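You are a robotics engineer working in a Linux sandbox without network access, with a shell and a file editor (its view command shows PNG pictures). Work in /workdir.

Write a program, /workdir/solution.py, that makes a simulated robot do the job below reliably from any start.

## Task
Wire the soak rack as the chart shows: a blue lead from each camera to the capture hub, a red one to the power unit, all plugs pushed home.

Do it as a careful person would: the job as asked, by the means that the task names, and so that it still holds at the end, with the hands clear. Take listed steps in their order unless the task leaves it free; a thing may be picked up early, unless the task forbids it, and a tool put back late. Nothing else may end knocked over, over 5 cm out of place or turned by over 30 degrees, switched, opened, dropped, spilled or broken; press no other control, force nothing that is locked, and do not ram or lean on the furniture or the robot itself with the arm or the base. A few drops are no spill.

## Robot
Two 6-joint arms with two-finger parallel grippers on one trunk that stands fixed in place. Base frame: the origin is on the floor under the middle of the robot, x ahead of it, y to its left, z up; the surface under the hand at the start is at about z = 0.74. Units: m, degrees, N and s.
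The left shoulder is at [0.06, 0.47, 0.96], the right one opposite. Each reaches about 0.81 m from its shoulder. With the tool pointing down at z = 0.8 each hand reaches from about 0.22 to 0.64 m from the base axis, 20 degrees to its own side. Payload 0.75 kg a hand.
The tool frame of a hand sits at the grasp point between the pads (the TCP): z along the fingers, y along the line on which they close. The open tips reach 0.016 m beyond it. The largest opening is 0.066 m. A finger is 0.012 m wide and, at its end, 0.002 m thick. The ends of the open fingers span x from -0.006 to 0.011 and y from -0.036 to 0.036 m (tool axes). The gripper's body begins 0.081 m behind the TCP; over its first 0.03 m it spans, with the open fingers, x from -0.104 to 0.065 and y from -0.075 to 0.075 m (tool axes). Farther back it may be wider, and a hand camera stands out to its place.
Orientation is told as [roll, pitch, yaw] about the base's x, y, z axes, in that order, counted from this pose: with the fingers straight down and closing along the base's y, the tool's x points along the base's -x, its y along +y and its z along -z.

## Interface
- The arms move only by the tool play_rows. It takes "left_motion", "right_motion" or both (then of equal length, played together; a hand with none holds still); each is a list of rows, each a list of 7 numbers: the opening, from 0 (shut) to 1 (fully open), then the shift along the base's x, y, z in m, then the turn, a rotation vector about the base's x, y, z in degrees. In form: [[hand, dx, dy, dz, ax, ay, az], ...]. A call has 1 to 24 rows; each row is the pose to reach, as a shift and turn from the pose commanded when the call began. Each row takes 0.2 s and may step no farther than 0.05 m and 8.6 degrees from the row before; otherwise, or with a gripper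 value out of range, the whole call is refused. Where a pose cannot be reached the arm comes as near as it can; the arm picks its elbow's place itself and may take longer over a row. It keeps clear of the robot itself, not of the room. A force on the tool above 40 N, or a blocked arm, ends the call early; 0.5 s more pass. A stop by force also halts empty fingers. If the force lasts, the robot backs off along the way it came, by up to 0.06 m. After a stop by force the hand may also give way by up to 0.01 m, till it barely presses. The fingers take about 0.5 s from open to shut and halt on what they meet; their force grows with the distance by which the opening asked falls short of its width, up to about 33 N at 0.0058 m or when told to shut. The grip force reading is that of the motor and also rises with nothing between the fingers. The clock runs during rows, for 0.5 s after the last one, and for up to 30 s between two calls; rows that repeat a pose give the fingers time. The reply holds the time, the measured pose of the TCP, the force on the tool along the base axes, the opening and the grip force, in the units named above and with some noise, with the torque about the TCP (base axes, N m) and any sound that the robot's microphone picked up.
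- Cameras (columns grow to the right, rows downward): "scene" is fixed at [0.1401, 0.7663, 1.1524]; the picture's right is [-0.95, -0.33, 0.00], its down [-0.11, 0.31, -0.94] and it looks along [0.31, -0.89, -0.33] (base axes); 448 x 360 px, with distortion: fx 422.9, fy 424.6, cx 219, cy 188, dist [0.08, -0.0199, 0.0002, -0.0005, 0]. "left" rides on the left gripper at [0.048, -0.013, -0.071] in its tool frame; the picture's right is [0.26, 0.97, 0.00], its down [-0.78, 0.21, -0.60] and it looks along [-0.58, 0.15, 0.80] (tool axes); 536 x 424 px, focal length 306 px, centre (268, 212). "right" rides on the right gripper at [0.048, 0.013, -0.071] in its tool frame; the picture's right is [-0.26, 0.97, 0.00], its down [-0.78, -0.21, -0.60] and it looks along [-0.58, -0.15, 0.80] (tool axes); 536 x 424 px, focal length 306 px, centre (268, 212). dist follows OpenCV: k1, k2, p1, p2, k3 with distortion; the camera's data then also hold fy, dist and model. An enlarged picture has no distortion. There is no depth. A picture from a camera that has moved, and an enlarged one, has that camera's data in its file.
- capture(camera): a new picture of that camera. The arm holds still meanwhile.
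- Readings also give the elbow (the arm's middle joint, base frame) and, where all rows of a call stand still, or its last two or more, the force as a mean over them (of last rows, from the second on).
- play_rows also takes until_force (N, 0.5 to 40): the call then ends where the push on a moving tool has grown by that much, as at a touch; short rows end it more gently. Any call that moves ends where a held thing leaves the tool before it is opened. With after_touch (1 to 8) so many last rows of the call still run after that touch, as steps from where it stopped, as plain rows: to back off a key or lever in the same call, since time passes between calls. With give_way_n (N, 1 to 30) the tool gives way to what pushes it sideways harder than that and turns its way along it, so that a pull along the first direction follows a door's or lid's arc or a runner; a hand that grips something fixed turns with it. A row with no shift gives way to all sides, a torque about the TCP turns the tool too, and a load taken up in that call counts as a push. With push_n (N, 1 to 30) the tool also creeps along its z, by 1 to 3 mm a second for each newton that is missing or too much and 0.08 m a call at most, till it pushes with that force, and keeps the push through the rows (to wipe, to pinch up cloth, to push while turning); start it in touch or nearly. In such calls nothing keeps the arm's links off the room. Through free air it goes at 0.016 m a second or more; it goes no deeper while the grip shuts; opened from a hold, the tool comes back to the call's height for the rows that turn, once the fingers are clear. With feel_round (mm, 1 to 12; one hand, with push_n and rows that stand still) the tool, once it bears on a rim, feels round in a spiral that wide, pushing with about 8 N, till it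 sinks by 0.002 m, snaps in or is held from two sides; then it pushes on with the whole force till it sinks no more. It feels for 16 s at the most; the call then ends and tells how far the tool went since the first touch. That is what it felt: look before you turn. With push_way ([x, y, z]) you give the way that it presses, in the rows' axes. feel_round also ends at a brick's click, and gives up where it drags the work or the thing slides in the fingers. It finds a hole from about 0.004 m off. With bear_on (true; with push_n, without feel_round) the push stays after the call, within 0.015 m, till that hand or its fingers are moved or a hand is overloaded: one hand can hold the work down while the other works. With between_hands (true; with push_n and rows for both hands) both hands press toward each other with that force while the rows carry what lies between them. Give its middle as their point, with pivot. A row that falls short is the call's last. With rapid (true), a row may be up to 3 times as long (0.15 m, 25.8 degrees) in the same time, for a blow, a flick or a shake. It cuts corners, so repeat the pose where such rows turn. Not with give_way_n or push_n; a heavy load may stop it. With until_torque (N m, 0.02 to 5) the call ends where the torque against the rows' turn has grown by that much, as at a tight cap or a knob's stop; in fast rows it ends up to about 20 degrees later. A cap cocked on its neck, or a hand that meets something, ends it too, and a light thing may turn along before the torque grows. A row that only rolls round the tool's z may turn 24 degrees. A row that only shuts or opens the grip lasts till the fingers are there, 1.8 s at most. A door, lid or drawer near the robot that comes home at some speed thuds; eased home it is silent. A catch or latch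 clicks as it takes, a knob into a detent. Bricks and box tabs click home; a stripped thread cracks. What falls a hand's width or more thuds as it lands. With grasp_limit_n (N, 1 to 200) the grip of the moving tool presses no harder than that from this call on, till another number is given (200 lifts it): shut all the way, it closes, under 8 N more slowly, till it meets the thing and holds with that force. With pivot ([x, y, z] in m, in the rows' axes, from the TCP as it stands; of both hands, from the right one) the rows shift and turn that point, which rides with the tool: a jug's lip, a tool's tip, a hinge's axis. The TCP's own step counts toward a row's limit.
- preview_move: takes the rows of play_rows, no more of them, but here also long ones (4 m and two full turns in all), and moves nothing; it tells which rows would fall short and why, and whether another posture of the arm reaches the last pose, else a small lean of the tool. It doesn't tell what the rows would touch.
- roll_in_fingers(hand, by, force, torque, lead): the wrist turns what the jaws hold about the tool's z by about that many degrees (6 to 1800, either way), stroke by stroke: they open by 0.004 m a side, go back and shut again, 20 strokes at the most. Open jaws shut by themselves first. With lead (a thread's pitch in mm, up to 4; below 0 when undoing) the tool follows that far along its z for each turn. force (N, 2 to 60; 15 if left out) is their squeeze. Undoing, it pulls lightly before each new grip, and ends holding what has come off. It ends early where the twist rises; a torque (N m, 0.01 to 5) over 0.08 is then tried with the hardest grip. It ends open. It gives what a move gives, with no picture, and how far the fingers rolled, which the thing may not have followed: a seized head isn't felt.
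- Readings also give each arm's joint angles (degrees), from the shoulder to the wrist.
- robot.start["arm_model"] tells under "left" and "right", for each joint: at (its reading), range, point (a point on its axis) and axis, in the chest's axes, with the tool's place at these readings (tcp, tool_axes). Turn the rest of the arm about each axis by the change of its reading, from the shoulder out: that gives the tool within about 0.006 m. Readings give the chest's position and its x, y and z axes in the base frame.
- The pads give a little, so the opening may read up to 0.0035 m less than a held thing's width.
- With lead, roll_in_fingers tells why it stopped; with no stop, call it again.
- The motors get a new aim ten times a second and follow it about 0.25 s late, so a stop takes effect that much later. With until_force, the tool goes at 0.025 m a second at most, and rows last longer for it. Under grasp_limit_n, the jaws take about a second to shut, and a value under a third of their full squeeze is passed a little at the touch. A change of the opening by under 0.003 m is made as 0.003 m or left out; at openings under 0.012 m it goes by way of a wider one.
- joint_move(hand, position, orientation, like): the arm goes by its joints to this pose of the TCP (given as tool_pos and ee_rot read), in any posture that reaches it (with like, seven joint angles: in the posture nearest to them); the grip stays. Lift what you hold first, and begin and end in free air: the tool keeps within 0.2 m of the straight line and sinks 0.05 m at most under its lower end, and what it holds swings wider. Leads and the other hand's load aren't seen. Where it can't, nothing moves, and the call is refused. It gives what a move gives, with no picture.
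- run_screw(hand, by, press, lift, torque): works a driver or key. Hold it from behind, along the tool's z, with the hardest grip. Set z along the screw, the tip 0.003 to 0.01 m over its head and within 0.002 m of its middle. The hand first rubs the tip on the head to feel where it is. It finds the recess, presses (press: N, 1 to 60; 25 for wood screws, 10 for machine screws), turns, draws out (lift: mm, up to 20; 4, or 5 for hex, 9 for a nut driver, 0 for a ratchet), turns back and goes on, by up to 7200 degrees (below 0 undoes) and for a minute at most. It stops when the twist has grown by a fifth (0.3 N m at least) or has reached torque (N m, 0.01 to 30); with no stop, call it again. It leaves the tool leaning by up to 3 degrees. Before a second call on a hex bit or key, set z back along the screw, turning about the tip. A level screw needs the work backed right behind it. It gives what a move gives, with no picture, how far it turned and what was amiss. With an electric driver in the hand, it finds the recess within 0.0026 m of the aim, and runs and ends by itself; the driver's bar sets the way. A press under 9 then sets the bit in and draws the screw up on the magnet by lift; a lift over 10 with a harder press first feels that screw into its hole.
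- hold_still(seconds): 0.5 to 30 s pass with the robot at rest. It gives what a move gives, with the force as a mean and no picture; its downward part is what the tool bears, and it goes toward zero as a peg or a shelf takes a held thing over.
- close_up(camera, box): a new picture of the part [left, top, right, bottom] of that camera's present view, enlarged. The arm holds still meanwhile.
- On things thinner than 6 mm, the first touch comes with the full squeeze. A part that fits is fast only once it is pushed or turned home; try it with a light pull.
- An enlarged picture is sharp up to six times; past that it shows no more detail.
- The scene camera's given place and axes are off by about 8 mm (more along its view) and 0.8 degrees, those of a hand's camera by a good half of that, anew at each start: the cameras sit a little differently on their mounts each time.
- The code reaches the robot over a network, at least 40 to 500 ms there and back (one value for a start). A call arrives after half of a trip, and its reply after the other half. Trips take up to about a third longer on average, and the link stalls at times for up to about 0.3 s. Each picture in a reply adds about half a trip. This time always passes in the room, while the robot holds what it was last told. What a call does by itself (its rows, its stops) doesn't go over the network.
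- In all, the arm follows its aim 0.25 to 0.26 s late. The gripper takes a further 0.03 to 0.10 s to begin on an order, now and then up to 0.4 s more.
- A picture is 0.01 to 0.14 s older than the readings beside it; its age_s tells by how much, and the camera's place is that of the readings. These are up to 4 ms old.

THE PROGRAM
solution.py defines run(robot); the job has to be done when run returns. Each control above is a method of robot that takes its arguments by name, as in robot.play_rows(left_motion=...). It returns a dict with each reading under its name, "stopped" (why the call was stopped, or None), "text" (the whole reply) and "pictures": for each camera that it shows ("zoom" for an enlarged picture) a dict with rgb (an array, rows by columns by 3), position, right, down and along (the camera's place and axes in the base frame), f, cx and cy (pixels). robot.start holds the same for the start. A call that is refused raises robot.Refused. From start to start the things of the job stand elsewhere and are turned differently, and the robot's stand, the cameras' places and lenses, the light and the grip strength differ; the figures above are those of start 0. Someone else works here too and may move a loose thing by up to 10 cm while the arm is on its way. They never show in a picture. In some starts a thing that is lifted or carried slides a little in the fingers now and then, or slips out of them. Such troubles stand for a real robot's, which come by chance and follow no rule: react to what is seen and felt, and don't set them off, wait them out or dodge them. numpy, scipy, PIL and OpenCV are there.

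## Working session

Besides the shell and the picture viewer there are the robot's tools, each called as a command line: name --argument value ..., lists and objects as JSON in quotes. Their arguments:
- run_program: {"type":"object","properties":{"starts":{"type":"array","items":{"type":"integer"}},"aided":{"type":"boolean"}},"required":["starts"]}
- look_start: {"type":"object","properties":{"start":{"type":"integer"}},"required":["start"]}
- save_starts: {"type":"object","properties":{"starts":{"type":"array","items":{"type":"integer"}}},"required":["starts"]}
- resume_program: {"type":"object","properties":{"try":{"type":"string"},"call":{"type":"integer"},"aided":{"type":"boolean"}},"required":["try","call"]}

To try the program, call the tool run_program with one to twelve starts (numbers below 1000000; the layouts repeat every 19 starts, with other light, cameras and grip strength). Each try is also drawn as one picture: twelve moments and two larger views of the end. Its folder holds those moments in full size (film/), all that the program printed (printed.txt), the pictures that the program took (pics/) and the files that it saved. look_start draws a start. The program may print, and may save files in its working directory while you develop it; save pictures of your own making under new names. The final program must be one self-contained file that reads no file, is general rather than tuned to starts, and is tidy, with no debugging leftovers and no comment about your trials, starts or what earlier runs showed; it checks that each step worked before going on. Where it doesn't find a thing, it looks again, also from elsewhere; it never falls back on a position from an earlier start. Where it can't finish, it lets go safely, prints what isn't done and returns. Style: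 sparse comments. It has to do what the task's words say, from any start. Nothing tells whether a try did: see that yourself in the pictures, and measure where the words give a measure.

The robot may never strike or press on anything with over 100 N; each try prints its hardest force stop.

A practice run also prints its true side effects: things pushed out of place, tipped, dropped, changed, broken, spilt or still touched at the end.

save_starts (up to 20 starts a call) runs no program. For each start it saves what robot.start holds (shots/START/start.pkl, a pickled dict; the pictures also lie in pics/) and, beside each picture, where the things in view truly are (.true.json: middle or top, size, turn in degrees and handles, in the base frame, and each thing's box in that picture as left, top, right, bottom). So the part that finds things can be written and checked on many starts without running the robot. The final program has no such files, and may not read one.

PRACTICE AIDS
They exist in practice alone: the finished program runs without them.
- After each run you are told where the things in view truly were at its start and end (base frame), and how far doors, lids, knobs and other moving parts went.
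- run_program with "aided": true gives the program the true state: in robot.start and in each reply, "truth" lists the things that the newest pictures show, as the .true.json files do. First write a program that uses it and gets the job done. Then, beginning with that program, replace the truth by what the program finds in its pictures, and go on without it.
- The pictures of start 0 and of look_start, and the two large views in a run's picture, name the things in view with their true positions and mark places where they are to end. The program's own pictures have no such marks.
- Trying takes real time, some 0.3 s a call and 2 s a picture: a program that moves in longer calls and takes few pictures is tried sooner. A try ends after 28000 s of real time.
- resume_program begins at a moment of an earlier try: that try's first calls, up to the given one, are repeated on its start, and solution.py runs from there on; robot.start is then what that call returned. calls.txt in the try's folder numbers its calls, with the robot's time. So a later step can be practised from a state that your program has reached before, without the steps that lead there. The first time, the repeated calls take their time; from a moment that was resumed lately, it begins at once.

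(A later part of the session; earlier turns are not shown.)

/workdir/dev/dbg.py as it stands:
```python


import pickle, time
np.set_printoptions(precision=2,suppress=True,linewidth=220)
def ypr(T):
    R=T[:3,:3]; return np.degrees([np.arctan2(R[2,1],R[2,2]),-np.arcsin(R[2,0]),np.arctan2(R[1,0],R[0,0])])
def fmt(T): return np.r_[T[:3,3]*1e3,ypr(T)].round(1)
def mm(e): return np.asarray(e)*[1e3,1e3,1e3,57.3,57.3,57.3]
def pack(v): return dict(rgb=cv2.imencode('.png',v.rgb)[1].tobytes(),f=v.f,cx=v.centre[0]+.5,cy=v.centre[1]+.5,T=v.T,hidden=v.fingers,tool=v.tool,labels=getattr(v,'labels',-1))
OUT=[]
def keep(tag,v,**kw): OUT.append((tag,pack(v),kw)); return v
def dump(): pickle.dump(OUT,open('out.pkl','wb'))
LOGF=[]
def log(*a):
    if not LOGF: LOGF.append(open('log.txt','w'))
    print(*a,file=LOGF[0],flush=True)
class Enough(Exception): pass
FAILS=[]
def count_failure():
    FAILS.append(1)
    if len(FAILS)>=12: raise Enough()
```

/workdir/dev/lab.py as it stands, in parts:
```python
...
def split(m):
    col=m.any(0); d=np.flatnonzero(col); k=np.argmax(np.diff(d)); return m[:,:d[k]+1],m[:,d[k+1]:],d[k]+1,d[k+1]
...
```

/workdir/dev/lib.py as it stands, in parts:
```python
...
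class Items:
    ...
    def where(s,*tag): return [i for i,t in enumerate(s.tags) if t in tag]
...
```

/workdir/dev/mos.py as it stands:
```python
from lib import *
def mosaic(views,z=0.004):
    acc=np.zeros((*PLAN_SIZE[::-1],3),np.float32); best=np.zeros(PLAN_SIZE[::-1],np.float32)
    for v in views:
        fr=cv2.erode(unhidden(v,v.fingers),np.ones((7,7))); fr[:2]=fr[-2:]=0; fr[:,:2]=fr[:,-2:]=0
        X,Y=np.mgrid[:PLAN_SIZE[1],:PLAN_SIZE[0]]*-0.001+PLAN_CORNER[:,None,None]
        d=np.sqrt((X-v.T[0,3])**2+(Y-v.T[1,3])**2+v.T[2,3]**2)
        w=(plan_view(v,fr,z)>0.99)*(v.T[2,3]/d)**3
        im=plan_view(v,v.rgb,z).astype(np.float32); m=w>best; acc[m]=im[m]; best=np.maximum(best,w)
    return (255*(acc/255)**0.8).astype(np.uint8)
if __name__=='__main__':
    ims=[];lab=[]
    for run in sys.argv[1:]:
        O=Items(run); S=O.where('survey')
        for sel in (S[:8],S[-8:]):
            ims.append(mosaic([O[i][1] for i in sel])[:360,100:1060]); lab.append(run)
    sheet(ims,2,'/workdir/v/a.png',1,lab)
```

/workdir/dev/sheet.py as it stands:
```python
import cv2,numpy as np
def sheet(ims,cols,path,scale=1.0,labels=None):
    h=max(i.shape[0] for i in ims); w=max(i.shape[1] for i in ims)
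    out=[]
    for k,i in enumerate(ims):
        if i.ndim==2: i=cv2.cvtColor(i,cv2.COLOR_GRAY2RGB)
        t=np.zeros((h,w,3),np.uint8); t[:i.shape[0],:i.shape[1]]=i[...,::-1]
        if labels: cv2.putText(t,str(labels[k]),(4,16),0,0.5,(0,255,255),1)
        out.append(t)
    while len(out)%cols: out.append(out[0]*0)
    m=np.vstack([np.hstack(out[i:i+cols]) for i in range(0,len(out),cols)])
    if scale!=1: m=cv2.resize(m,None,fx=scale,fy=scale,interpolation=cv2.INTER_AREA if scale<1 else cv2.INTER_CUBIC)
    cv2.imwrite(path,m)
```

```bash
cd /workdir && cat src/p6_plan.py; cat dev/exp4_head.py dev/exp4.py; cat dev/t45.py; ls runs | tail -30
```

```text
# Planning

GRIP_AT, NECK_AT = -0.0145, -0.037
PITCHES = (-22, -18, -26, -15, -30, -34, -38, -42)
ON_EDGE = 45
SPAN = 0.33
ROW_X = -0.184  # where plugs wait, behind the bows of the finished cables
LANES = np.arange(-0.40, 0.401, 0.01)
LANE_STEP = 9


class Plug:
    def __init__(self, colour, T):
        self.colour, self.T = colour, T
        self.mate = self.socket = None
        self.name = f"{colour} plug"
        self.seated = False
        self.fumbles = self.misses = 0

    @property
    def in_socket(self):
        return self.T[2, 3] > 0.025 and self.T[0, 3] > -METAL

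    @property
    def roll(self):
        return roll_of(self.T) if self.colour == "blue" else 0

    def hull(self):
        return apply(self.T, np.vstack(PARTS[self.colour][:2])[::7] * [1, 1.3, 1.4])


def shifted(T, x=0.0, y=0.0, z=0.0):
    return moved(T, np.array([x, y, z]))


def upright(T, roll=0):
    """A plug's pose with another roll."""
    return pose(euler(roll, *angles(T)[1:]), T[:3, 3])


def grasp_pose(T, pitch, along=GRIP_AT, turn=0, roll=0):
    """Takes a plug by its sides, with the fingertips level with its underside."""
    R = euler(roll, 0, heading(T)) @ tool([0, 0, 0], pitch, turn)[:3, :3]
    tip = apply(T, [along, 0, 0])
    tilt = abs(np.sin(np.radians(roll)))
    floor = 0.0008 + 0.014 * tilt if along > -BODY else 0.005 * tilt
    up = upright(T, roll)[:3, 2]
    tip = tip + up * max(-0.0052, floor - tip[2])
    tip[2] += 0.0053 * abs(np.sin(np.radians(pitch)))
    return pose(R, tip - R @ FINGERTIP)


class Hold(NamedTuple):
    """A way to take a plug: which arm, how the hand stands to it, and by its body or its neck."""
    arm: Arm
    pitch: float
    turn: float = 0
    lean: float = 0
    by_neck: bool = False

    def roll(self, T):
        """How far the hand follows a rolled plug; the closing fingers do the rest."""
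        roll = roll_of(T)
        return 0 if self.by_neck else np.clip(roll - np.clip(roll, -10, 10), -30, 30)

    def pose(self, T, along=None):
        along = along or (NECK_AT if self.by_neck else GRIP_AT)
        return grasp_pose(T, self.pitch, along, self.turn, self.lean + self.roll(T))

    def held(self, plug):
        """The plug's pose in the hand once the fingers have closed."""
        keeps_roll = self.by_neck and plug.colour == "blue"
        roll = roll_of(plug.T, self.lean) if keeps_roll else self.roll(plug.T)
        return inverse(self.pose(plug.T)) @ upright(plug.T, roll)

    def ease(self, T):
        return self.arm.ease(self.pose(T), 0.006 if self.by_neck else 0.028)

    def lays(self, plug, T):
        """Whether the arm, holding a plug so, can lay it at T."""
        return resting_pose(self.arm, plug, self.held(plug), T, (), 4) is not None

    def fouls(self, T, plugs):
        """Whether the fingers would touch another plug that is in its socket."""
        openings = (0.006, 0.012) if self.by_neck else (0.012, 0.028)
        points = apply(self.pose(T), np.vstack([hand_points(opening) for opening in openings]))
        apart = [(points - plug.T[:3, 3]).T for plug in plugs if plug.in_socket and plug.T is not T]
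        return any(((x > -0.04) & (np.abs(y) < 0.01) & (z < 0.008)).any() for x, y, z in apart)


def list_holds(arms, plug, plugs, by_neck, turn=0):
    """The ways to take a plug off the table, the plainest first."""
    if abs(wrap(heading(plug.T) + turn)) > 165 or abs(plug.roll) > ON_EDGE and not by_neck:
        return []
    leans = sorted((0, 15, -15, 28, -28, 38, -38) if by_neck else (0,),
                   key=lambda lean: np.hypot(lean, (plug.roll - lean + 90) % 180 - 90))
    pitches = (0, 12) if by_neck and turn else (-20, -10, -30, 0, -40, 12)
    holds = [Hold(arm, pitch, turn, lean, by_neck) for lean in leans for pitch in pitches for arm in arms]
    return [hold for hold in holds if hold.ease(plug.T) > 3 and not hold.fouls(plug.T, plugs)]


def best_seat(arm, plug, held):
    """Ease and tool pose with the plug home; a round plug may go in with the hand leaning."""
    seats = []
    for roll in (0, 12, 24) if plug.colour == "red" else (0,):
        seat = plug.socket @ pose(euler(-arm.sign * roll, 0, 0)) @ inverse(held)
        seats.append((min(arm.ease(seat), 14) - 0.05 * roll, seat))
    return max(seats, key=lambda seat: seat[0])


def plan_direct(arms, plug, T):
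    """The hold that takes a plug from this pose to its socket, if any."""
    if abs(heading(T)) > 155 or abs(roll_of(T)) > ON_EDGE:
        return None
    best, plan = 4, None
    for arm, pitch in itertools.product(arms, PITCHES):
        hold = Hold(arm, pitch + angles(T)[1])
        penalty = 0.15 * abs(pitch - PITCHES[0])
        if 14 - penalty > best and hold.ease(T) > best + penalty:
            held = inverse(hold.pose(T)) @ upright(T, hold.roll(T))
            ease = min(hold.ease(T), best_seat(arm, plug, held)[0])
            if ease - penalty > best:
                best, plan = ease - penalty, hold
    return plan


def free_places(arms, plug, clutter, yaws=(0, 25, -25), at_least=0.0):
    """Places to lay a plug, free and near ones first, from where it can go on even if it swings."""
    clear = cv2.distanceTransform((clutter < 0.5).astype(np.uint8), cv2.DIST_L2, 5) * 0.001
    here, places = middle(plug.T), []
    for x, y, yaw in itertools.product(np.arange(-0.125, -0.21, -0.015), np.arange(-0.36, 0.37, 0.015), yaws):
        T = lying(plug.colour, x, y, yaw)
        way = norm((middle(T) - here)[:2])
        if way < at_least or plug.mate.seated and norm(T[:3, 3] - plug.mate.T[:3, 3]) > SPAN:
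            continue
        cells = (PLAN_CORNER - apply(T, [[-0.026, 0, 0], [-0.014, 0, 0], [0.004, 0, 0]])[:, :2]) * 1000
        crowding = max(0, 0.022 - clear[tuple(cells.astype(int).T)].min())
        places.append((20 * crowding + way + 0.001 * abs(yaw), x, y, yaw))
    twisted = np.clip(plug.roll, -40, 40)
    for swing, roll in ((35, twisted), (15, twisted), (0, 0)):
        for _, x, y, yaw in sorted(places):
            sprung = np.clip(heading(plug.T), yaw - 1.5 * swing, yaw + 1.5 * swing)
            if all(plan_direct(arms, plug, upright(lying(plug.colour, x, y, landed), roll))
                   for landed in {sprung, yaw, yaw - swing, yaw + swing}):
                yield lying(plug.colour, x, y, yaw)


def grounded(plug, held, hand):
    """The tool's pose at the height where the held plug or a fingertip is just above the table."""
    return shifted(hand, z=max(0.001 - lowest(plug.colour, hand @ held), 0.005 - apply(hand, FINGERTIP)[2]))


def resting_pose(arm, plug, held, T, tilts=range(-50, 71, 10), margin=2):
    """The tool's pose that lays a held plug at T, as flat as the arm can; None if it cannot."""
    for tilt, roll in sorted(itertools.product((*tilts, angles(plug.T)[1]), (0, 10, -10, 20, -20)), key=norm):
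        goal = grounded(plug, held, varied(T, roll=roll, pitch=tilt) @ inverse(held))
        if arm.ease(goal) > margin:
            return goal
    return None


def plan_relay(arms, plug, plugs, clutter, neck_first):
    """The hold and the free place that bring a plug into better reach."""
    for by_neck, turn in itertools.product((neck_first, not neck_first), (0, 180)):
        holds = list_holds(arms, plug, plugs, by_neck, turn)
        yaws = np.sign(heading(plug.T)) * np.array([30, 70]) if turn else (0, 25, -25)
        for T in free_places(arms, plug, clutter, yaws, 0.03) if holds else ():
            for hold in holds:
                if hold.lays(plug, T):
                    return hold, T
    raise Failed("it lies out of reach")


def pair_up(plugs):
    """Untouched leads lie folded, with their two plugs side by side."""
    def cost(a, b):
        x, y, _ = apply(inverse(a.T), b.T[:3, 3])
        turn = wrap(heading(a.T) - heading(b.T))
        return np.log1p((x / 0.006) ** 2 + ((abs(y) - 0.048) / 0.004) ** 2 + (turn / 8) ** 2)

    def pairings(rest):
        if not rest:
            yield []
        for other in rest[1:]:
            for more in pairings([plug for plug in rest[1:] if plug is not other]):
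                yield [(rest[0], other), *more]

    leads = min(pairings(plugs), key=lambda leads: sum(cost(a, b) + cost(b, a) for a, b in leads))
    for a, b in leads:
        a.mate, b.mate = b, a
    return leads


def assign(leads, colour, ports):
    """Gives each lead the camera whose sockets lie nearest, left plug to left socket."""
    box = {"blue": "hub", "red": "power unit"}[colour]
    wires = [sorted([(bay_y(camera, colour), f"camera {camera}"),
                     (port_y(colour, ports[camera]), f"{box} port {ports[camera]}")]) for camera in CAMERAS]
    leads = [sorted(lead, key=lambda plug: plug.T[1, 3]) for lead in leads]
    costs = [[abs(lane_of(lead) - wire[0][0]) ** 3 + abs(lane_of(lead) - wire[1][0]) ** 3 for wire in wires]
             for lead in leads]
    for i, j in zip(*linear_sum_assignment(costs)):
        for plug, (y, name) in zip(leads[i], wires[j]):
            plug.socket, plug.name = pose(None, [0, y, SOCKET_Z]), f"{colour} plug for {name}"


def work_order(leads, middle_y):
    """The plugs lead by lead: inner leads first, but last those whose slack will loop far back."""
    def rank(lead):
        span = abs(lead[0].socket[1, 3] - lead[1].socket[1, 3])
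        return span < 0.2, abs(lane_of(lead) - middle_y)

    def upset(first):
        """A lead's first plug should neither cross over the second nor drag it."""
        y, goal, mate = first.T[1, 3], first.socket[1, 3], first.mate.T[1, 3]
        beyond = np.sign(y - mate) * (goal - mate)
        return 25 * max(0, 0.02 - beyond) + 10 * max(0, beyond - 0.25) + abs(goal - y)

    return [plug for lead in sorted(leads, key=rank) for plug in sorted(lead, key=upset)]


def lane_of(lead, along=0):
    return np.mean([apply(plug.T, [along, 0, 0])[1] for plug in lead])


def out_of_the_way(plug):
    """Whether a plug lies where no finished cable will come."""
    return plug.T[0, 3] < ROW_X + 0.03 or abs(plug.T[1, 3]) > 0.325


def squeeze(poses, others):
    """How far plugs at the other poses, with their cables, reach into these plugs' finger room."""
    def axis(T, end):
        return T[:2, 3] + np.arange(0, end, -0.01)[:, None] * T[:2, 0]

    return sum(max(0, 0.024 - norm(axis(T, -BODY)[:, None] - axis(other, -0.2), axis=2).min())
               for T in poses for other in others) / 0.024


def lane_poses(lead, y):
    side = np.sign(lead[0].T[1, 3] - lead[1].T[1, 3])
    return [lying(plug.colour, ROW_X, y + aside * side, 0) for plug, aside in zip(lead, (0.023, -0.023))]


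def share_lanes(costs):
    """The lane for each lead, a lane's width apart, at the least cost in all."""
    @functools.cache
    def fill(rest, first):
        if not rest or first >= len(LANES):
            return 1e6 * len(rest), ()
        options = [fill(rest, first + 1)]
        for k in rest:
            cost, lanes = fill(rest - {k}, first + LANE_STEP)
            options.append((cost + costs[k][first], ((k, first), *lanes)))
        return min(options)

    return fill(frozenset(range(len(costs))), 0)[1]


def plan_tidying(leads, done):
    """The next lead to draw back into a lane of its own, as its plugs and their new poses."""
    poses = [[plug.T for plug in lead] for lead in leads]
    blocks = np.array([[squeeze(b, a) * (a is not b) for b in poses] for a in poses])
    costs, stays = [], []
    for k, lead in enumerate(leads):
        hemmed = [T for j in np.flatnonzero(blocks[k] > 0.25) for T in poses[j]]
        move = 1 + ((LANES - lane_of(lead, -0.05)) / 0.05) ** 2
        move += [10 * squeeze(hemmed, lane_poses(lead, y)) for y in LANES]
        here = np.clip(lane_of(lead, min(0, ROW_X - poses[k][0][0, 3])), LANES[0], LANES[-1])
        stay = ((LANES - here) / 0.015) ** 2
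        settled = all(map(out_of_the_way, lead)) and not hemmed
        stays.append((stay < move) & (stay < 2) & settled | (done.count(lead) > 2 - settled))
        costs.append(np.where(stays[k], stay, move))
    moves = []
    for k, lane in share_lanes(costs):
        if not stays[k][lane]:
            goals = lane_poses(leads[k], LANES[lane])
            others = [T for other in poses if other is not poses[k] for T in other]
            trouble = 2 * blocks[:, k].sum() + squeeze(goals, others) + squeeze(others, goals)
            moves.append((round(trouble, 1), 2 * done.count(leads[k]) - LANES[lane], k, goals))
    if not moves:
        return None, []
    _, _, k, goals = min(moves)
    way = np.mean([T[1, 3] for T in goals]) - lane_of(leads[k], ROW_X - poses[k][0][0, 3])
    return leads[k], sorted(zip(leads[k], goals), key=lambda move: -way * move[1][1, 3])


def plan_shift(arms, plug, T, neck_first=False):
    """The hold that takes a plug from where it lies to another pose on the table, if any."""
    for by_neck in (neck_first, not neck_first):
        for margin, hold in itertools.product((8, 3), list_holds(arms, plug, [], by_neck)):
            if min(hold.ease(plug.T), hold.ease(T)) > margin and hold.lays(plug, T):
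                return hold
    return None


def coloured(view):
    return np.maximum(tint(view.smooth, "blue"), tint(view.smooth, "red")) > 0.09


def clutter_map(views, plug):
    """Plan of the table that marks all but the bare mat and this plug; later views count most."""
    clutter = np.zeros(PLAN_SIZE[::-1], np.float32)
    for view in views:
        free = unhidden(view, view.fingers)
        marked = plan_view(view, free * coloured(view) * unhidden(view, [plug.hull()]))
        clutter = np.where(plan_view(view, free) > 0.9, marked, clutter)
    return clutter


def choose_grip(view, plug, by_neck):
    """Where along a plug and how wide the fingers come down clear of other leads, and how clear."""
    own = [apply(plug.T, part * [1.03, 1.1, 1.15] + [0.0005, 0, 0])
           for part in PARTS[plug.colour][:3 if by_neck else 2]]
    foreign = coloured(view) * unhidden(view, own + view.fingers)
    R = euler(0, 0, heading(plug.T))
    origin = plug.T[:3, 3] + R @ [-0.06, -0.04, -0.001]
    flat = view.flatten(foreign, origin, R[:, 1] / 2000, R[:, 0] / 2000, (161, 161))
    clear = cv2.distanceTransform((flat < 0.5).astype(np.uint8), cv2.DIST_L2, 5) / 2000
    x, y = np.mgrid[:161, :161] / 2000 - np.array([0.06, 0.04])[:, None, None]
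    if by_neck:
        best, half, places, gaps = NECK_AT, 0.003, NECK_AT - np.arange(9) / 1000, (0.005, 0.0035, 0.0025)
    else:
        best, half = GRIP_AT, SIZES[plug.colour][0] / 2
        places, gaps = -0.012 - np.arange(13) / 1000, (0.007, 0.005, 0.0035)
    options = []
    for along, gap in itertools.product(places, gaps):
        swept = (np.abs(x - along) < 0.0055) & (np.abs(y) > half + 0.001) & (np.abs(y) < half + gap + 0.0025)
        room = clear[swept].min() - 0.01 * (clear[swept] == 0).mean()
        options.append((min(room, 0.005) - 0.15 * abs(along - best) + 0.3 * gap,
                        along, 2 * (half + gap), room))
    return max(options)[1:]


def in_sight(view, plug):
    return sample(unhidden(view, view.fingers), view.project(plug.hull())[None]).mean() > 0.4


def needs_neck(view, plug):
    """Whether a plug is so hemmed in that it had better be drawn out by its neck."""
    body, neck = (choose_grip(view, plug, by_neck)[2] for by_neck in (False, True))
    log('  room', round(body * 1e3, 1), round(neck * 1e3, 1), plug.fumbles)  #D
    return (body < min(-0.001, neck)) != plug.fumbles % 2

START={'arm_model': {'left': {'at': [51.83, 16.18, 0.0, 80.68, -0.05, 84.06, 51.59], 'range': [[-175.0, 175.0], [-104.0, 70.0], [0.0, 0.0], [2.0, 178.0], [-175.0, 175.0], [-105.0, 126.0], [-175.0, 175.0]], 'point': [[0.06, 0.47, -0.048], [0.06, 0.47, 0.0], [0.06, 0.47, 0.0], [0.147, 0.3593, 0.2715], [0.2697, 0.2032, 0.2476], [0.3311, 0.1251, 0.2357], [0.3301, 0.1265, 0.1309]], 'axis': [[0.0, 0.0, -1.0], [0.7862, 0.6179, 0.0], [0.0, 0.0, 0.0], [0.7862, 0.6179, 0.0], [-0.6135, 0.7806, 0.1195], [0.7863, 0.6179, 0.0009], [0.0093, -0.0132, 0.9999]], 'slides': [False, False, False, False, False, False, False], 'tcp': [0.3293, 0.1278, 0.0359], 'tool_axes':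 [[-1.0, 0.0035, 0.0085], [0.0036, 0.9999, 0.0132], [-0.0085, 0.0132, -0.9999]]}, 'right': {'at': [53.31, 22.68, 0.0, 70.93, 0.01, 87.23, 53.14], 'range': [[-175.0, 175.0], [-104.0, 70.0], [0.0, 0.0], [2.0, 178.0], [-175.0, 175.0], [-105.0, 126.0], [-175.0, 175.0]], 'point': [[0.06, -0.47, -0.048], [0.06, -0.47, 0.0], [0.06, -0.47, 0.0], [0.1619, -0.3332, 0.2538], [0.2812, -0.1731, 0.2412], [0.3408, -0.0931, 0.2349], [0.3399, -0.0943, 0.1302]], 'axis': [[0.0, 0.0, 1.0], [-0.8019, 0.5975, 0.0], [0.0, 0.0, 0.0], [-0.8019, 0.5975, 0.0], [0.5963, 0.8003, -0.063], [-0.8019, 0.5975, 0.0002], [-0.009, -0.0117, -0.9999]], 'slides': [False, False, False, False, False, False, False], 'tcp': [0.3391, -0.0954, 0.0352], 'tool_axes': [[-1.0, -0.0022, 0.0082], [-0.0023, 0.9999, -0.0117], [-0.0082, -0.0117, -0.9999]]}}, 'chest position': [0.0001, -0.0, 0.9598]}
def setup(robot):
    robot.start.update(START)
    job=Job(robot)
    for arm in job.arms: job.park(arm)
    for arm in job.arms: job.calibrate(arm)
    ports={'blue':dict(zip('ABCD',(3,1,2,4))),'red':dict(zip('ABCD',(1,3,4,2)))}
    for c in SIZES:
        for cam in 'ABCD':
            a,b=[Plug(c,None) for _ in 'ab']; a.mate,b.mate=b,a
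            for p,y in ((a,bay_y(cam,c)),(b,port_y(c,ports[c][cam]))):
                p.T=p.socket=pose(None,[0,y,SOCKET_Z]); p.seated=True
            job.plugs+=[a,b]
    p=job.plugs[4]; p.seated=False; p.T=pose(euler(-58,0,0),[-0.157,-0.0036,0.0086])
    return job,p

def run(robot):
    job,p=setup(robot)
    try:
        job.wire(p)
    except Enough: print('enough')
    finally: dump()
    for arm in job.arms: job.park(arm)
    print(p.seated)
from lib import *
run=sys.argv[1]; first=int(sys.argv[2]); ys=[float(a) for a in sys.argv[3:]]
O=Items(run)
L=[l for l in open(f'/workdir/runs/{run}/log.txt') if l.startswith('==')]
marks={int(l.split('pic')[1]):l[:40] for l in L}
for i in range(first,len(O)):
    if i in marks: print('     ',marks[i])
    t,v,kw=O[i]; out=[]
    for y in ys:
        S=pose(None,[0,y,SOCKET_Z]); px=v.project(middle(S))
        if not((px>10)&(px<v.size-10)).all() or v.local(middle(S))[2]<0.03: continue
        G=[S@pose(euler(0,0,a),[-abs(a)*1e-4,0,0]) for a in (0,6,-6,12,-12)]
        T,s=best_fit(v,'blue',G,[0.002,0.001,0.0003,0.03,0.01,0.1],v.fingers)
        if s>0.75: out.append((y,round(T[0,3]*1e3,1),round(heading(T),1),round(s,2)))
    if out: print(i,t,[tuple(map(float,o)) for o in out])
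021_start28
021_start32
021_start33
023_start32
024_start22
024_start23
024_start24
024_start26
024_start27
024_start29
024_start30
024_start31
024_start32
024_start34
025_start24
025_start8
027_start24
027_start8
028_start103
028_start24
028_start32
028_start35
028_start36
028_start37
028_start38
028_start39
028_start40
028_start41
028_start42
028_start43
```

```bash
cd /workdir/runs && for r in 028_start39 028_start41; do echo == $r; grep -E "^==|home|FAILED|heard" $r/log.txt | cut -c1-130 | grep -v tidy | grep -v "heard.*snap" ; cat $r/printed.txt | head -30; done
```

```text
== 028_start39
== blue plug for hub port 4 [-163.1   76.3    4.6    0.8    0.5   12. ] t 634.1 pic 87
  home [ 0.4  0.1 -0.2 -0.2  0.2 -0.2] 1.0
== blue plug for camera D [-168.2   26.5    3.7   -1.5   -0.7    5.7] t 683.6 pic 92
== blue plug for camera D [-127.3   20.9    5.     0.    -0.    25. ] t 743.4 pic 95
  home [ 0.5 -0.2 -0.1  0.4  0.3 -0.1] 1.0
== red plug for camera A [-166.3  -16.8    5.1    0.1    0.2    0.5] t 801.2 pic 100
  home [ 0.9 -0.1  0.2  0.1 -0.1 -0.1] 0.99
== red plug for power unit port 1 [-169.9  -63.     5.1    0.4    0.1    2.1] t 853.5 pic 105
  home [ 0.9 -0.   0.1  0.1 -0.2 -0.3] 0.93
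== blue plug for hub port 2 [-168.9  161.7    4.6   -0.5    0.1   -9.8] t 911.9 pic 110
  home [-0.  -0.1 -0.   0.3 -0.1 -0. ] 0.98
== blue plug for camera C [-162.5  113.7    3.8   -1.3    0.2  -16.2] t 965.6 pic 115
== blue plug for camera C [-187.3   80.9    5.     0.    -0.    25. ] t 1006.7 pic 118
  home [ 1.  -0.3 -0.3  1.5  0.8 -0.1] 0.96
== red plug for power unit port 3 [-163.5 -156.1    5.3   -0.4    0.6  -12.3] t 1068.9 pic 123
  home [ 0.6 -0.   0.1  0.1 -0.2 -0.6] 0.93
== red plug for camera B [-171.5 -109.3    5.4    0.2    0.   -10.7] t 1120.2 pic 129
  home [ 0.7  0.   0.3  0.2 -0.2 -0.9] 0.99
== blue plug for hub port 1 [-167.4  254.2    4.7   -0.1    0.6   11.9] t 1168.5 pic 134
  home [ 0.3 -0.2 -0.1  0.2  0.2 -0.1] 1.0
== blue plug for camera B [-165.9  205.5    4.6   -0.     0.8    6.3] t 1221.0 pic 139
  home [ 0.6  0.1 -0.1 -0.3  0.3 -0.2] 1.0
== red plug for power unit port 4 [-163.1 -269.5    5.4    0.1    0.8   29.8] t 1316.3 pic 158
  home [ 0.7 -0.   0.   0.1 -0.1 -0.4] 0.99
== red plug for camera C [-170.9 -225.     5.4    0.5    0.3   37.9] t 1369.0 pic 163
  home [ 0.7  0.1  0.3  0.2 -0.2 -0.5] 1.0
== blue plug for camera A [-167.9  300.8    4.3    1.1    0.5   11.8] t 1418.1 pic 168
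  home [ 0.4 -0.2 -0.1 -0.3  0.1 -0.2] 1.0
== blue plug for hub port 3 [-168.9  347.5    4.5    1.5    0.4   22.7] t 1472.1 pic 174
  home [ 0.5  0.1 -0.1 -0.3  0.3 -0.2] 1.0
== red plug for camera D [ -24.4 -354.3    5.6   -0.     0.7   14.6] t 1525.3 pic 179
  home [ 1.   0.1  0.1  0.   0.1 -1.1] 1.0
== red plug for power unit port 2 [ -13.3 -401.3    5.1   -0.5    0.2   14. ] t 1582.0 pic 184
  home [ 0.8 -0.   0.2  0.  -0.1 -0.5] 0.99
  home [ 0.6 -0.1 -0.2  0.1 -0.1 -0.4] 0.99
  home [ 0.6 -0.1 -0.2  0.1 -0.1 -0.6] 0.99
  home [ 0.7 -0.1 -0.1  0.1 -0.1 -0.5] 1.0
  home [ 0.7 -0.1 -0.2  0.1 -0.1 -0.4] 0.98
  home [ 0.7 -0.   0.   0.  -0.  -1.1] 0.99
  home [ 0.4 -0.  -0.   0.4  0.  -0.1] 0.99
  home [ 0.8  0.1  0.1  0.1 -0.2 -0.3] 1.0
  home [-0.7  1.4  0.   1.5 -0.  -1.9] 0.13
  home [ 1.   0.2  0.1  0.  -0.  -0.7] 0.99
  home [ 0.3  0.1 -0.  -0.2  0.  -0.2] 1.0
  home [ 0.8 -0.2  0.   0.2 -0.1  0. ] 0.97
  home [ 0.3 -0.2 -0.3  0.9  0.1 -0.2] 1.0
  home [ 0.2  0.1 -0.3  0.9  0.   0. ] 0.98
  home [ 0.3  0.1 -0.3  0.4  0.  -0.2] 0.98
  home [-0.3 -0.4 -0.3 -0.2  0.   3.8] 0.98
  home [ 0.2 -0.3 -0.3  1.2  0.  -0.2] 0.98
== blue plug for camera C [  1.  -18.3  32.    1.5   0.8  -0.1] t 1676.5 pic 205
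       ['heard: pop']
  home [ 0.6 -0.2 -0.1  0.6  0.4  0.1] 0.97
  home [ 0.6 -0.1 -0.1  0.  -0.1 -0.4] 0.99
  home [ 0.6 -0.  -0.2  0.1 -0.1 -1.2] 0.99
  home [ 0.7 -0.1 -0.1  0.1 -0.1 -0.5] 1.0
  home [ 0.7 -0.1 -0.2  0.1 -0.1 -0.4] 0.99
  home [ 0.7 -0.1 -0.   0.  -0.  -1.1] 0.98
  home [ 0.3 -0.1 -0.   0.6  0.  -0. ] 0.98
  home [ 0.7 -0.   0.1  0.  -0.1 -0.2] 1.0
  home [ 0.5 -0.3 -0.1  1.   0.3  0. ] 0.98
  home [ 1.3  0.2 -0.1 -0.1  0.3  0.6] 0.98
  home [ 0.3  0.1 -0.  -0.3  0.1 -0.2] 0.99
  home [ 0.8 -0.2  0.   0.1 -0.1  0.1] 0.98
  home [ 0.3 -0.1 -0.3  0.8  0.1 -0.1] 0.98
  home [ 0.2  0.1 -0.3  1.2  0.  -0. ] 0.99
  home [ 0.3  0.1 -0.2  0.5  0.  -0.1] 0.98
  home [-0.3 -0.4 -0.3 -0.2  0.   3.8] 0.98
  home [ 0.2 -0.3 -0.3  0.7  0.  -0.2] 0.98
  home [ 0.1 -0.2 -0.3  1.5  0.  -0.1] 0.98
  home [-0.4 -0.4 -0.3  0.4 -0.   3.8] 0.98
  home [ 0.3  0.1 -0.3  0.6  0.  -0.2] 0.98
  home [ 0.5  0.1 -0.2  0.6  0.  -0.1] 0.98
  home [ 0.4 -0.2 -0.2  0.6  0.1 -0.2] 1.0
  home [ 0.8 -0.2  0.1  0.1 -0.2  0.1] 1.0
  home [ 0.2  0.3 -0.  -0.1  0.  -0.2] 0.98
  home [ 1.3  0.2 -0.1 -0.   0.4  0.6] 0.98
  home [ 0.4 -0.3 -0.1  1.1  0.3  0. ] 0.99
  home [ 0.8  0.   0.1  0.  -0.1 -0.2] 0.99
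  home [ 0.4 -0.  -0.1  0.2  0.1 -0.1] 0.95
  home [ 0.7 -0.   0.   0.  -0.  -1. ] 0.98
  home [ 0.7 -0.1 -0.2  0.1 -0.1 -0.4] 0.99
  home [ 0.7 -0.1 -0.1  0.  -0.1 -0.5] 0.99
  home [ 0.6  0.  -0.2  0.1 -0.1 -1.1] 0.98
  home [ 0.6 -0.1 -0.2 -0.  -0.1 -0.5] 0.99
All the plugs are home.
== 028_start41
== blue plug for hub port 4 [-164.8   81.     4.7    0.6    0.2  -16.6] t 769.7 pic 82
  home [ 0.5  0.  -0.2  0.   0.2 -0.1] 1.0
== blue plug for camera D [-170.    34.6    4.6    2.6    0.3   -9.8] t 833.0 pic 87
  home [ 0.5 -0.2 -0.1  0.9  0.3 -0. ] 1.0
== red plug for camera A [-169.2   -1.1    5.5    0.4   -0.2   31.9] t 899.2 pic 92
  home [ 1.1 -0.   0.1  0.1  0.1 -0.1] 1.0
== red plug for power unit port 1 [-163.1  -42.4    5.2    0.2    0.1   27.1] t 956.5 pic 97
  home [ 1.1 -0.   0.  -0.   0.1 -0.5] 0.99
== blue plug for hub port 2 [-168.3  171.     4.7   -0.2   -0.4  -13.3] t 1017.2 pic 102
  home [ 0.4 -0.  -0.2  0.2  0.2 -0.1] 1.0
== blue plug for camera C [-167.7  127.3    4.8    0.3    0.3  -11.3] t 1076.1 pic 107
  FAILED it could not be made out in the fingers
== blue plug for camera C [-171.   15.    5.    0.   -0.    0.] t 1197.3 pic 125
  home [ 0.4 -0.2 -0.1  1.3  0.3 -0. ] 1.0
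== red plug for power unit port 3 [-175.  -171.6    5.6    0.3    0.4  -66.8] t 1255.8 pic 130
  home [ 0.6  0.   0.2 -0.1 -0.2 -0.2] 1.0
== red plug for camera B [ -83.1 -231.5    5.7   -0.1   -0.3 -129.6] t 1317.2 pic 135
  home [ 0.8  0.   0.2  0.1 -0.2  0.3] 1.0
== blue plug for hub port 1 [-168.5  290.8    4.9    0.3    0.5  -12.5] t 1382.0 pic 140
  home [ 0.4 -0.1 -0.1 -0.3  0.2 -0.1] 1.0
== blue plug for camera B [-167.2  243.4    3.5   -1.6    0.2  -18.2] t 1441.5 pic 145
== blue plug for camera B [-172.3   95.9    5.     0.    -0.    25. ] t 1517.7 pic 148
  home [ 1.1 -0.3 -0.2  1.3  0.8  0.3] 0.93
== red plug for power unit port 4 [-168.4 -234.9    5.3    0.1    0.1   -7.5] t 1584.7 pic 153
  home [ 0.4 -0.1  0.2  0.1 -0.2 -0.6] 0.98
== red plug for camera C [-168.8 -188.9    5.1    0.2    0.3   -3.4] t 1640.4 pic 158
  home [ 0.7  0.1  0.2  0.  -0.2 -0.9] 0.99
== blue plug for camera A [-19.  348.7   4.3   1.3   1.    5.6] t 1697.3 pic 163
  home [ 0.5  0.1 -0.1 -1.   0.2 -0.2] 0.99
== blue plug for hub port 3 [-23.7 396.3   4.5   0.3  -0.2   4.8] t 1761.3 pic 168
  home [ 0.4  0.1 -0.1  0.2  0.2 -0.1] 1.0
== red plug for camera D [-169.7 -333.     5.7   -0.1   -0.9   45.5] t 1820.0 pic 173
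  home [ 0.9  0.1  0.  -0.1 -0.  -0.5] 0.99
== red plug for power unit port 2 [-156.5 -377.8    5.1    0.1    0.1   29. ] t 1883.0 pic 178
  home [ 0.7  0.   0.3 -0.3 -0.2 -0.2] 1.0
  home [ 0.5 -0.1 -0.2  0.1 -0.1 -0.6] 1.0
  home [ 0.6 -0.1 -0.1 -0.1 -0.1 -0.4] 1.0
  home [ 0.7 -0.1 -0.1 -0.1 -0.1 -0.3] 1.0
  home [ 0.6 -0.  -0.2  0.  -0.1 -1. ] 0.99
  home [ 0.7 -0.1 -0.1 -0.  -0.  -0.5] 0.99
  home [-0.7  0.3 -0.1 -0.7 -0.1 -6.6] 0.98
  home [ 0.6 -0.1 -0.   0.2 -0.1 -1. ] 0.99
  home [ 0.2 -0.2 -0.1  0.8  0.2 -0.1] 0.99
  home [ 1.   0.   0.2  0.1 -0.1  0.4] 1.0
  home [ 0.8 -0.1 -0.2  1.5  0.6  0.2] 0.97
  home [ 0.6 -0.1  0.3  0.  -0.2  0.7] 1.0
  home [ 0.3  0.2 -0.2 -0.4  0.2 -0.1] 0.98
  home [-0.9 -0.6 -0.2 -0.1  0.1  7.2] 0.99
  home [ 0.3  0.2 -0.3  0.7 -0.1 -0.1] 0.99
  home [ 0.3 -0.  -0.3  0.8 -0.1  0. ] 0.99
  home [ 0.2 -0.2 -0.3  0.5 -0.1 -0. ] 0.99
Trouble with the blue plug for camera C: it could not be made out in the fingers
All the plugs are home.
```

```bash
cd /workdir/runs && grep -h "  home" 028_*/log.txt 024_*/log.txt | sed 's/[][]/ /g' | awk '{print $2,$3,$4,$5,$6,$7,$8}' > /tmp/h.txt; python3 -c "
import numpy as np
a=np.loadtxt('/tmp/h.txt'); print(len(a))
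np.set_printoptions(precision=2,suppress=True,linewidth=200)
for k,n in enumerate('x y z r p yaw share'.split()): print(n,np.percentile(a[:,k],[0,0.5,1,2,5,25,50,75,95,99,100]))
print(a[(a[:,0]<0.0)|(abs(a[:,5])>1.5)|(a[:,6]<0.6)])
"; cat ../dev/lib.py
```

```text
819
x [-1.6 -0.7 -0.3 -0.1  0.1  0.3  0.5  0.7  0.9  1.1  1.3]
y [-0.8  -0.4  -0.4  -0.3  -0.2  -0.1   0.    0.1   0.2   0.38  1.5 ]
z [-0.6  -0.4  -0.38 -0.3  -0.3  -0.2  -0.1   0.1   0.2   0.3   0.5 ]
r [-2.3  -1.   -0.88 -0.7  -0.5  -0.1   0.1   0.3   1.2   1.7   2.1 ]
p [-0.6  -0.49 -0.4  -0.4  -0.2  -0.1   0.    0.1   0.3   0.5   0.9 ]
yaw [-6.6  -2.9  -2.41 -1.1  -0.8  -0.3  -0.1  -0.1   0.3   2.3   9.7 ]
share [0.13 0.88 0.92 0.93 0.96 0.98 0.99 1.   1.   1.   1.  ]
[[ 0.4   0.1  -0.2  -0.   -0.1  -3.2   0.99]
 [-0.7   1.4   0.    1.5  -0.   -1.9   0.13]
 [-0.3  -0.4  -0.3  -0.2   0.    3.8   0.98]
 [-0.3  -0.4  -0.3  -0.2   0.    3.8   0.98]
 [-0.4  -0.4  -0.3   0.4  -0.    3.8   0.98]
 [-0.2   0.1   0.3  -0.1  -0.6  -0.6   0.97]
 [ 0.    0.3   0.    0.2  -0.1  -4.4   1.  ]
 [-0.7   0.3  -0.1  -0.7  -0.1  -6.6   0.98]
 [-0.9  -0.6  -0.2  -0.1   0.1   7.2   0.99]
 [-0.1   0.1  -0.    0.    0.1   2.1   0.98]
 [-0.1   0.2  -0.2   1.    0.1   1.6   1.  ]
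 [-0.3  -0.    0.1  -0.   -0.2  -0.    1.  ]
 [-0.3   0.1   0.3   0.1  -0.6  -0.7   0.92]
 [-0.1   0.1  -0.1   0.4  -0.   -2.9   0.95]
 [ 0.1   0.3   0.3  -0.2  -0.2   1.7   1.  ]
 [-1.5  -0.1  -0.6  -0.3   0.2   5.4   0.96]
 [ 0.4  -0.2   0.2  -0.2  -0.2   1.7   1.  ]
 [ 0.4   0.2  -0.1   0.4  -0.   -2.9   0.97]
 [-0.    0.   -0.1   0.   -0.   -2.9   0.95]
 [-0.4  -0.7  -0.1   0.8   0.2   0.1   1.  ]
 [ 0.5  -0.2   0.2  -0.2  -0.2   1.7   1.  ]
 [ 0.4   0.1  -0.1   0.4  -0.1  -2.8   0.99]
 [-1.6   1.5  -0.    1.9   0.1  -2.5   0.14]
 [-1.2  -0.8  -0.    0.3   0.1   9.7   0.98]
 [-0.2  -0.1  -0.3   0.2  -0.    2.3   0.98]
 [ 0.5   0.1  -0.2  -0.1  -0.1  -2.    0.99]
 [ 0.5   0.1  -0.2  -0.1  -0.1  -1.8   0.99]
 [-0.   -0.2  -0.3   0.1  -0.    1.9   0.99]
 [-0.1   0.1   0.2   0.   -0.3  -0.9   0.98]
 [ 0.4  -0.2   0.2   0.1  -0.2   3.1   1.  ]
 [-0.1   0.2  -0.2  -0.   -0.1  -3.8   0.99]
 [-0.2  -0.3  -0.4   0.3  -0.1   2.3   0.99]
 [-0.1  -0.3  -0.4   0.3  -0.1   2.7   0.99]
 [-0.2   0.1   0.2   0.1  -0.6  -0.8   0.93]]
import sys,glob,pickle,time
sys.path.insert(0,'/workdir/dev')
from sheet import sheet
import numpy as np
np.set_printoptions(precision=2,suppress=True,linewidth=200)
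for _f in sorted(glob.glob('/workdir/src/p*.py')): exec(compile(open(_f).read(),_f,'exec'))
def draw(v,colour,T,im=None,col=(255,255,0)):
    im=v.rgb.copy() if im is None else im
    p,n=outline(v,colour,T)
    for x,y in v.project(p):
        if 0<=x<im.shape[1]-1 and 0<=y<im.shape[0]-1: im[int(round(y)),int(round(x))]=col
    return im
def ypr(T):
    R=T[:3,:3]; return np.degrees([np.arctan2(R[2,1],R[2,2]),-np.arcsin(R[2,0]),np.arctan2(R[1,0],R[0,0])])
def fmt(T): return np.r_[T[:3,3]*1e3,ypr(T)]
exec(open('/workdir/dev/dbg.py').read())
def unpack(d):
    v=View(d,d['T']); v.hidden=v.fingers=d['hidden']; v.tool=d.get('tool'); v.labels=d['labels']; return v
def load(run): return [(t,unpack(d),kw) for t,d,kw in pickle.load(open(f'/workdir/runs/{run}/out.pkl','rb'))]
class Items:
    def __init__(s,run):
        s.files=sorted(glob.glob(f'/workdir/runs/{run}/items/*.pkl')); s.all=None
        if s.files: s.tags=[f.rsplit('_',1)[1][:-4] for f in s.files]
        else: s.all=pickle.load(open(f'/workdir/runs/{run}/out.pkl','rb')); s.tags=[o[0].split()[0] for o in s.all]
    def __len__(s): return len(s.tags)
    def __getitem__(s,i):
        t,d,kw=s.all[i] if s.all else pickle.load(open(s.files[i],'rb'))
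        if isinstance(d['rgb'],bytes): d=dict(d,rgb=cv2.imdecode(np.frombuffer(d['rgb'],np.uint8),1))
        return t,unpack(d),kw
    def where(s,*tag): return [i for i,t in enumerate(s.tags) if t in tag]
OLDF=np.array([[x, y, z] for z, xs, ys in ((0.0175, (-0.004, 0.011), (-0.001, 0.005)),(-0.062, (-0.028, 0.034), (-0.002, 0.045))) for x in xs for y in ys])
def old_tool(v):
    a,b=v.hidden; op=norm(a[0]-b[0])+0.002
    f=OLDF+[0,op/2,0]; P=np.vstack([f,f*[1,-1,1]]); Q=np.vstack([a,b])
    U,S,Vt=np.linalg.svd((Q-Q.mean(0)).T@(P-P.mean(0))); R=U@np.diag([1,1,np.linalg.det(U@Vt)])@Vt
    return pose(R,Q.mean(0)-R@P.mean(0)),op
TIGHT=np.array([[x, y, z] for z, xs, ys in ((0.0168, (-0.0035, 0.0095), (0.0, 0.0035)),(-0.055, (-0.017, 0.021), (0.006, 0.033))) for x in xs for y in ys])
def upgrade(v):
    T,op=old_tool(v); v.tool=T; s=np.sign((inverse(T)@v.T)[1,3])
    v.fingers=[apply(T,(TIGHT+[0,op/2,0])*[1,k,1]) for k in (s,-s)]; v.opening=op; v.side=s
    return v
```

```bash
cd /workdir/dev && cat mos2.py flat.py; ls ../runs/028_start41 ../runs/028_start41/film
```

```text
from mos import *
ims=[];lab=[]
for run in sys.argv[1:]:
    O=Items(run); S=O.where('survey'); M=O.where('mark')
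    for sel in ([i for i in S if i<M[0]],[i for i in S if i<M[1]][-12:],S[-12:]):
        ims.append(mosaic([O[i][1] for i in sel])[90:450,140:1020]); lab.append(run)
sheet(ims,3,'/workdir/v/a.png',0.75,lab)
from lib import *
# usage: flat.py run:idx,idx run:idx ...
ims=[];lab=[]
for a in sys.argv[2:]:
    run,sel=a.split(':'); O=Items(run)
    for i in map(int,sel.split(',')):
        t,v,kw=O[i]; im=(255*(v.rgb/255.)**.75).astype(np.uint8)
        if kw.get('T') is not None: draw(v,kw['colour'],kw['T'],im)
        ims.append(cv2.resize(im[::-1,::-1],None,fx=.72,fy=.72,interpolation=cv2.INTER_AREA)); lab.append(f'{run[9:]}:{i} {t}')
sheet(ims,int(sys.argv[1]),'/workdir/v/a.png',1,lab)
../runs/028_start41:
calls.txt
film
film.png
items
log.txt
pics
printed.txt
solution.py

../runs/028_start41/film:
00_0s.png
01_59s.png
02_117s.png
03_208s.png
04_329s.png
05_502s.png
06_725s.png
07_893s.png
08_1102s.png
09_1430s.png
10_1759s.png
11_2054s.png
```

```bash
cd /workdir/dev && cat > t46.py <<'E'
from mos import *
ims=[];lab=[]
for run in sys.argv[1:]:
    O=Items(run); S=O.where('survey')
    ims.append(mosaic([O[i][1] for i in S[-12:]])[90:450,200:960]); lab.append(run)
sheet(ims,1,'/workdir/v/a.png',1.6,lab)
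E
python3 t46.py 028_start41 028_start39
```

```text
(no output)
```

View /workdir/v/a.png

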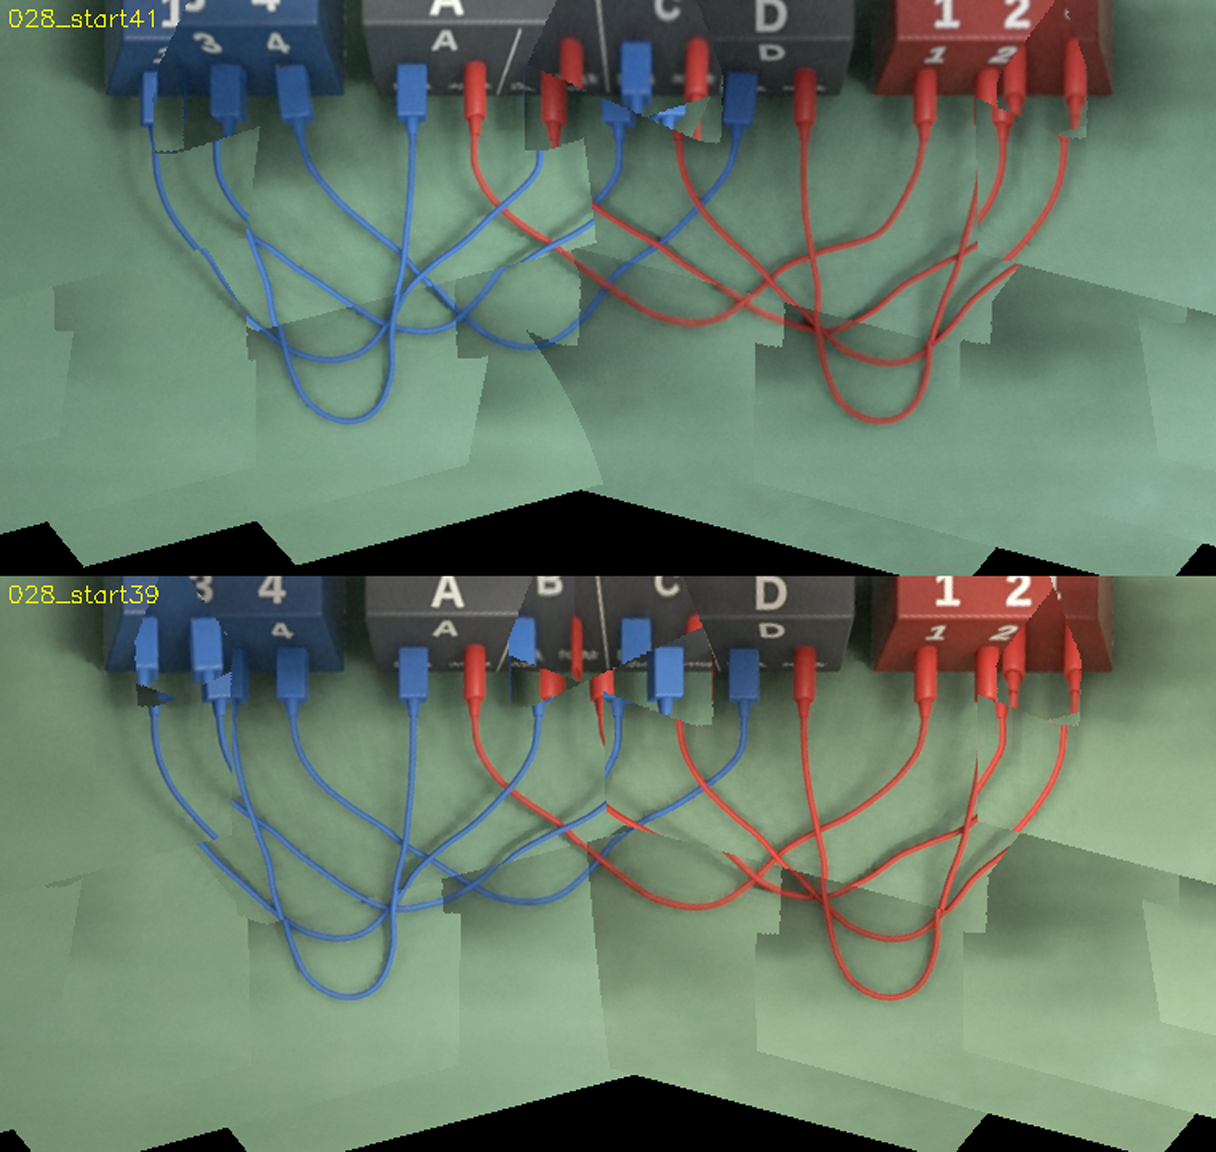

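```bash
cd /workdir/dev && sed -n '/== blue plug for camera C/,/== red plug for power unit port 3/p' ../runs/028_start41/log.txt | cut -c1-200; python3 flat.py 4 028_start41:107,108,109,110,120,121,122,123,124,125,126,127
```

```text
== blue plug for camera C [-167.7  127.3    4.8    0.3    0.3  -11.3] t 1076.1 pic 107
  leaning [-188.1  127.4    8.     0.    -0.     0. ] 0.0 0.02
  close [-173.9  128.4    4.8    0.4    0.5  -11.5] 0.02 False
  moved blue plug for camera C [-167.7  127.3    4.8    0.3    0.3  -11.3] [-113.6   58.4    4.7    0.     0.6  -10. ] 0.79
  moved red plug for camera B [-170.8  -97.5    5.1   -0.9    0.4  -25.1] [ -84.8 -228.6    5.7    0.1    2.1 -106.1] 1.0
  close [-114.7   58.1    5.5   -4.8    1.6  -10.2] 0.91 True
  room 6.0 0.5 0
  plan ('right', np.float64(-20.369376822693138))
  grip -14 30 6.0
  hover [-0.6  0.1  0.7 -1.6  1.9  0.3] 0.92
  at [ 1.3   0.84  2.02  0.14 -0.03 -0.21] 0.0
  closed 0.0154
  held [ 6.2  0.6  3.6  0.4  2.6 -0.2] 0.33 labels 3 play [-0.   -0.01  0.   -0.01  0.02 -0.01] tip in plug [-20.89  -0.8  -10.01]
  FAILED it could not be made out in the fingers
== blue plug for camera C [-171.   15.    5.    0.   -0.    0.] t 1197.3 pic 125
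  moved blue plug for camera C [-171.   15.    5.    0.   -0.    0.] [-168.   -10.     4.3    0.2    0.2  -55.6] 0.99
  close [-167.9   -9.5    3.7    1.4    1.3  -55.2] 0.98 True
  room 18.5 17.0 0
  plan ('right', np.float64(-20.689943018483717))
  grip -14 30 18.5
  hover [-0.4 -0.   1.  -0.9 -1.3 -0.2] 0.98
  at [-1.09 -1.68 -0.35 -0.31  0.21 -0.09] 0.0
  closed 0.0148
  held [-0.9 -1.  -0.3 -0.1 -0.2 -0.6] 0.98 labels 4 play [-0.   -0.   -0.   -0.02 -0.   -0.01] tip in plug [-13.92   0.82  -1.41]
  lined [26.18 -0.05 -0.28  0.46  0.21  0.65] 14
    step [-10.82   1.13  -0.88] [-9.2, -9.4, 2.6]
    step [-7.42 -0.31  0.02] [-10.0, -9.3, 1.9]
    step [-3.93 -0.68 -0.78] [-11.2, -9.9, 1.9]
    step [-1.21 -0.39 -0.31] [-10.5, -9.6, 2.0]
    step [ 0.94  0.35 -0.73] [-9.7, -8.9, 2.6]
    step [ 0.95  0.35 -0.72] [-10.6, -11.0, 2.1]
    push 3 [ 2.88  0.04 -0.78] [-0.35 -0.14  0.17] [-10.0, -6.1, 2.0] False
    push 6.5 [ 5.29  0.37 -0.88] [-0.41  0.05  0.03] [-18.7, -8.4, 4.3] False
    push 10 [ 6.43  0.58 -0.97] [-0.71 -0.02  0.34] [-23.4, -8.5, 4.8] False
       ['heard: snap']
    push 14 [10.67 -0.14 -1.04] [-1.06  0.18  0.3 ] [-22.3, -5.2, 2.5] True
    push 10 [10.69 -0.03 -1.06] [-0.87  0.07  0.29] [-27.0, -13.5, 2.7] True
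    slack [10.41  0.35 -0.72]
  home [ 0.4 -0.2 -0.1  1.3  0.3 -0. ] 1.0
== red plug for power unit port 3 [-175.  -171.6    5.6    0.3    0.4  -66.8] t 1255.8 pic 130
```

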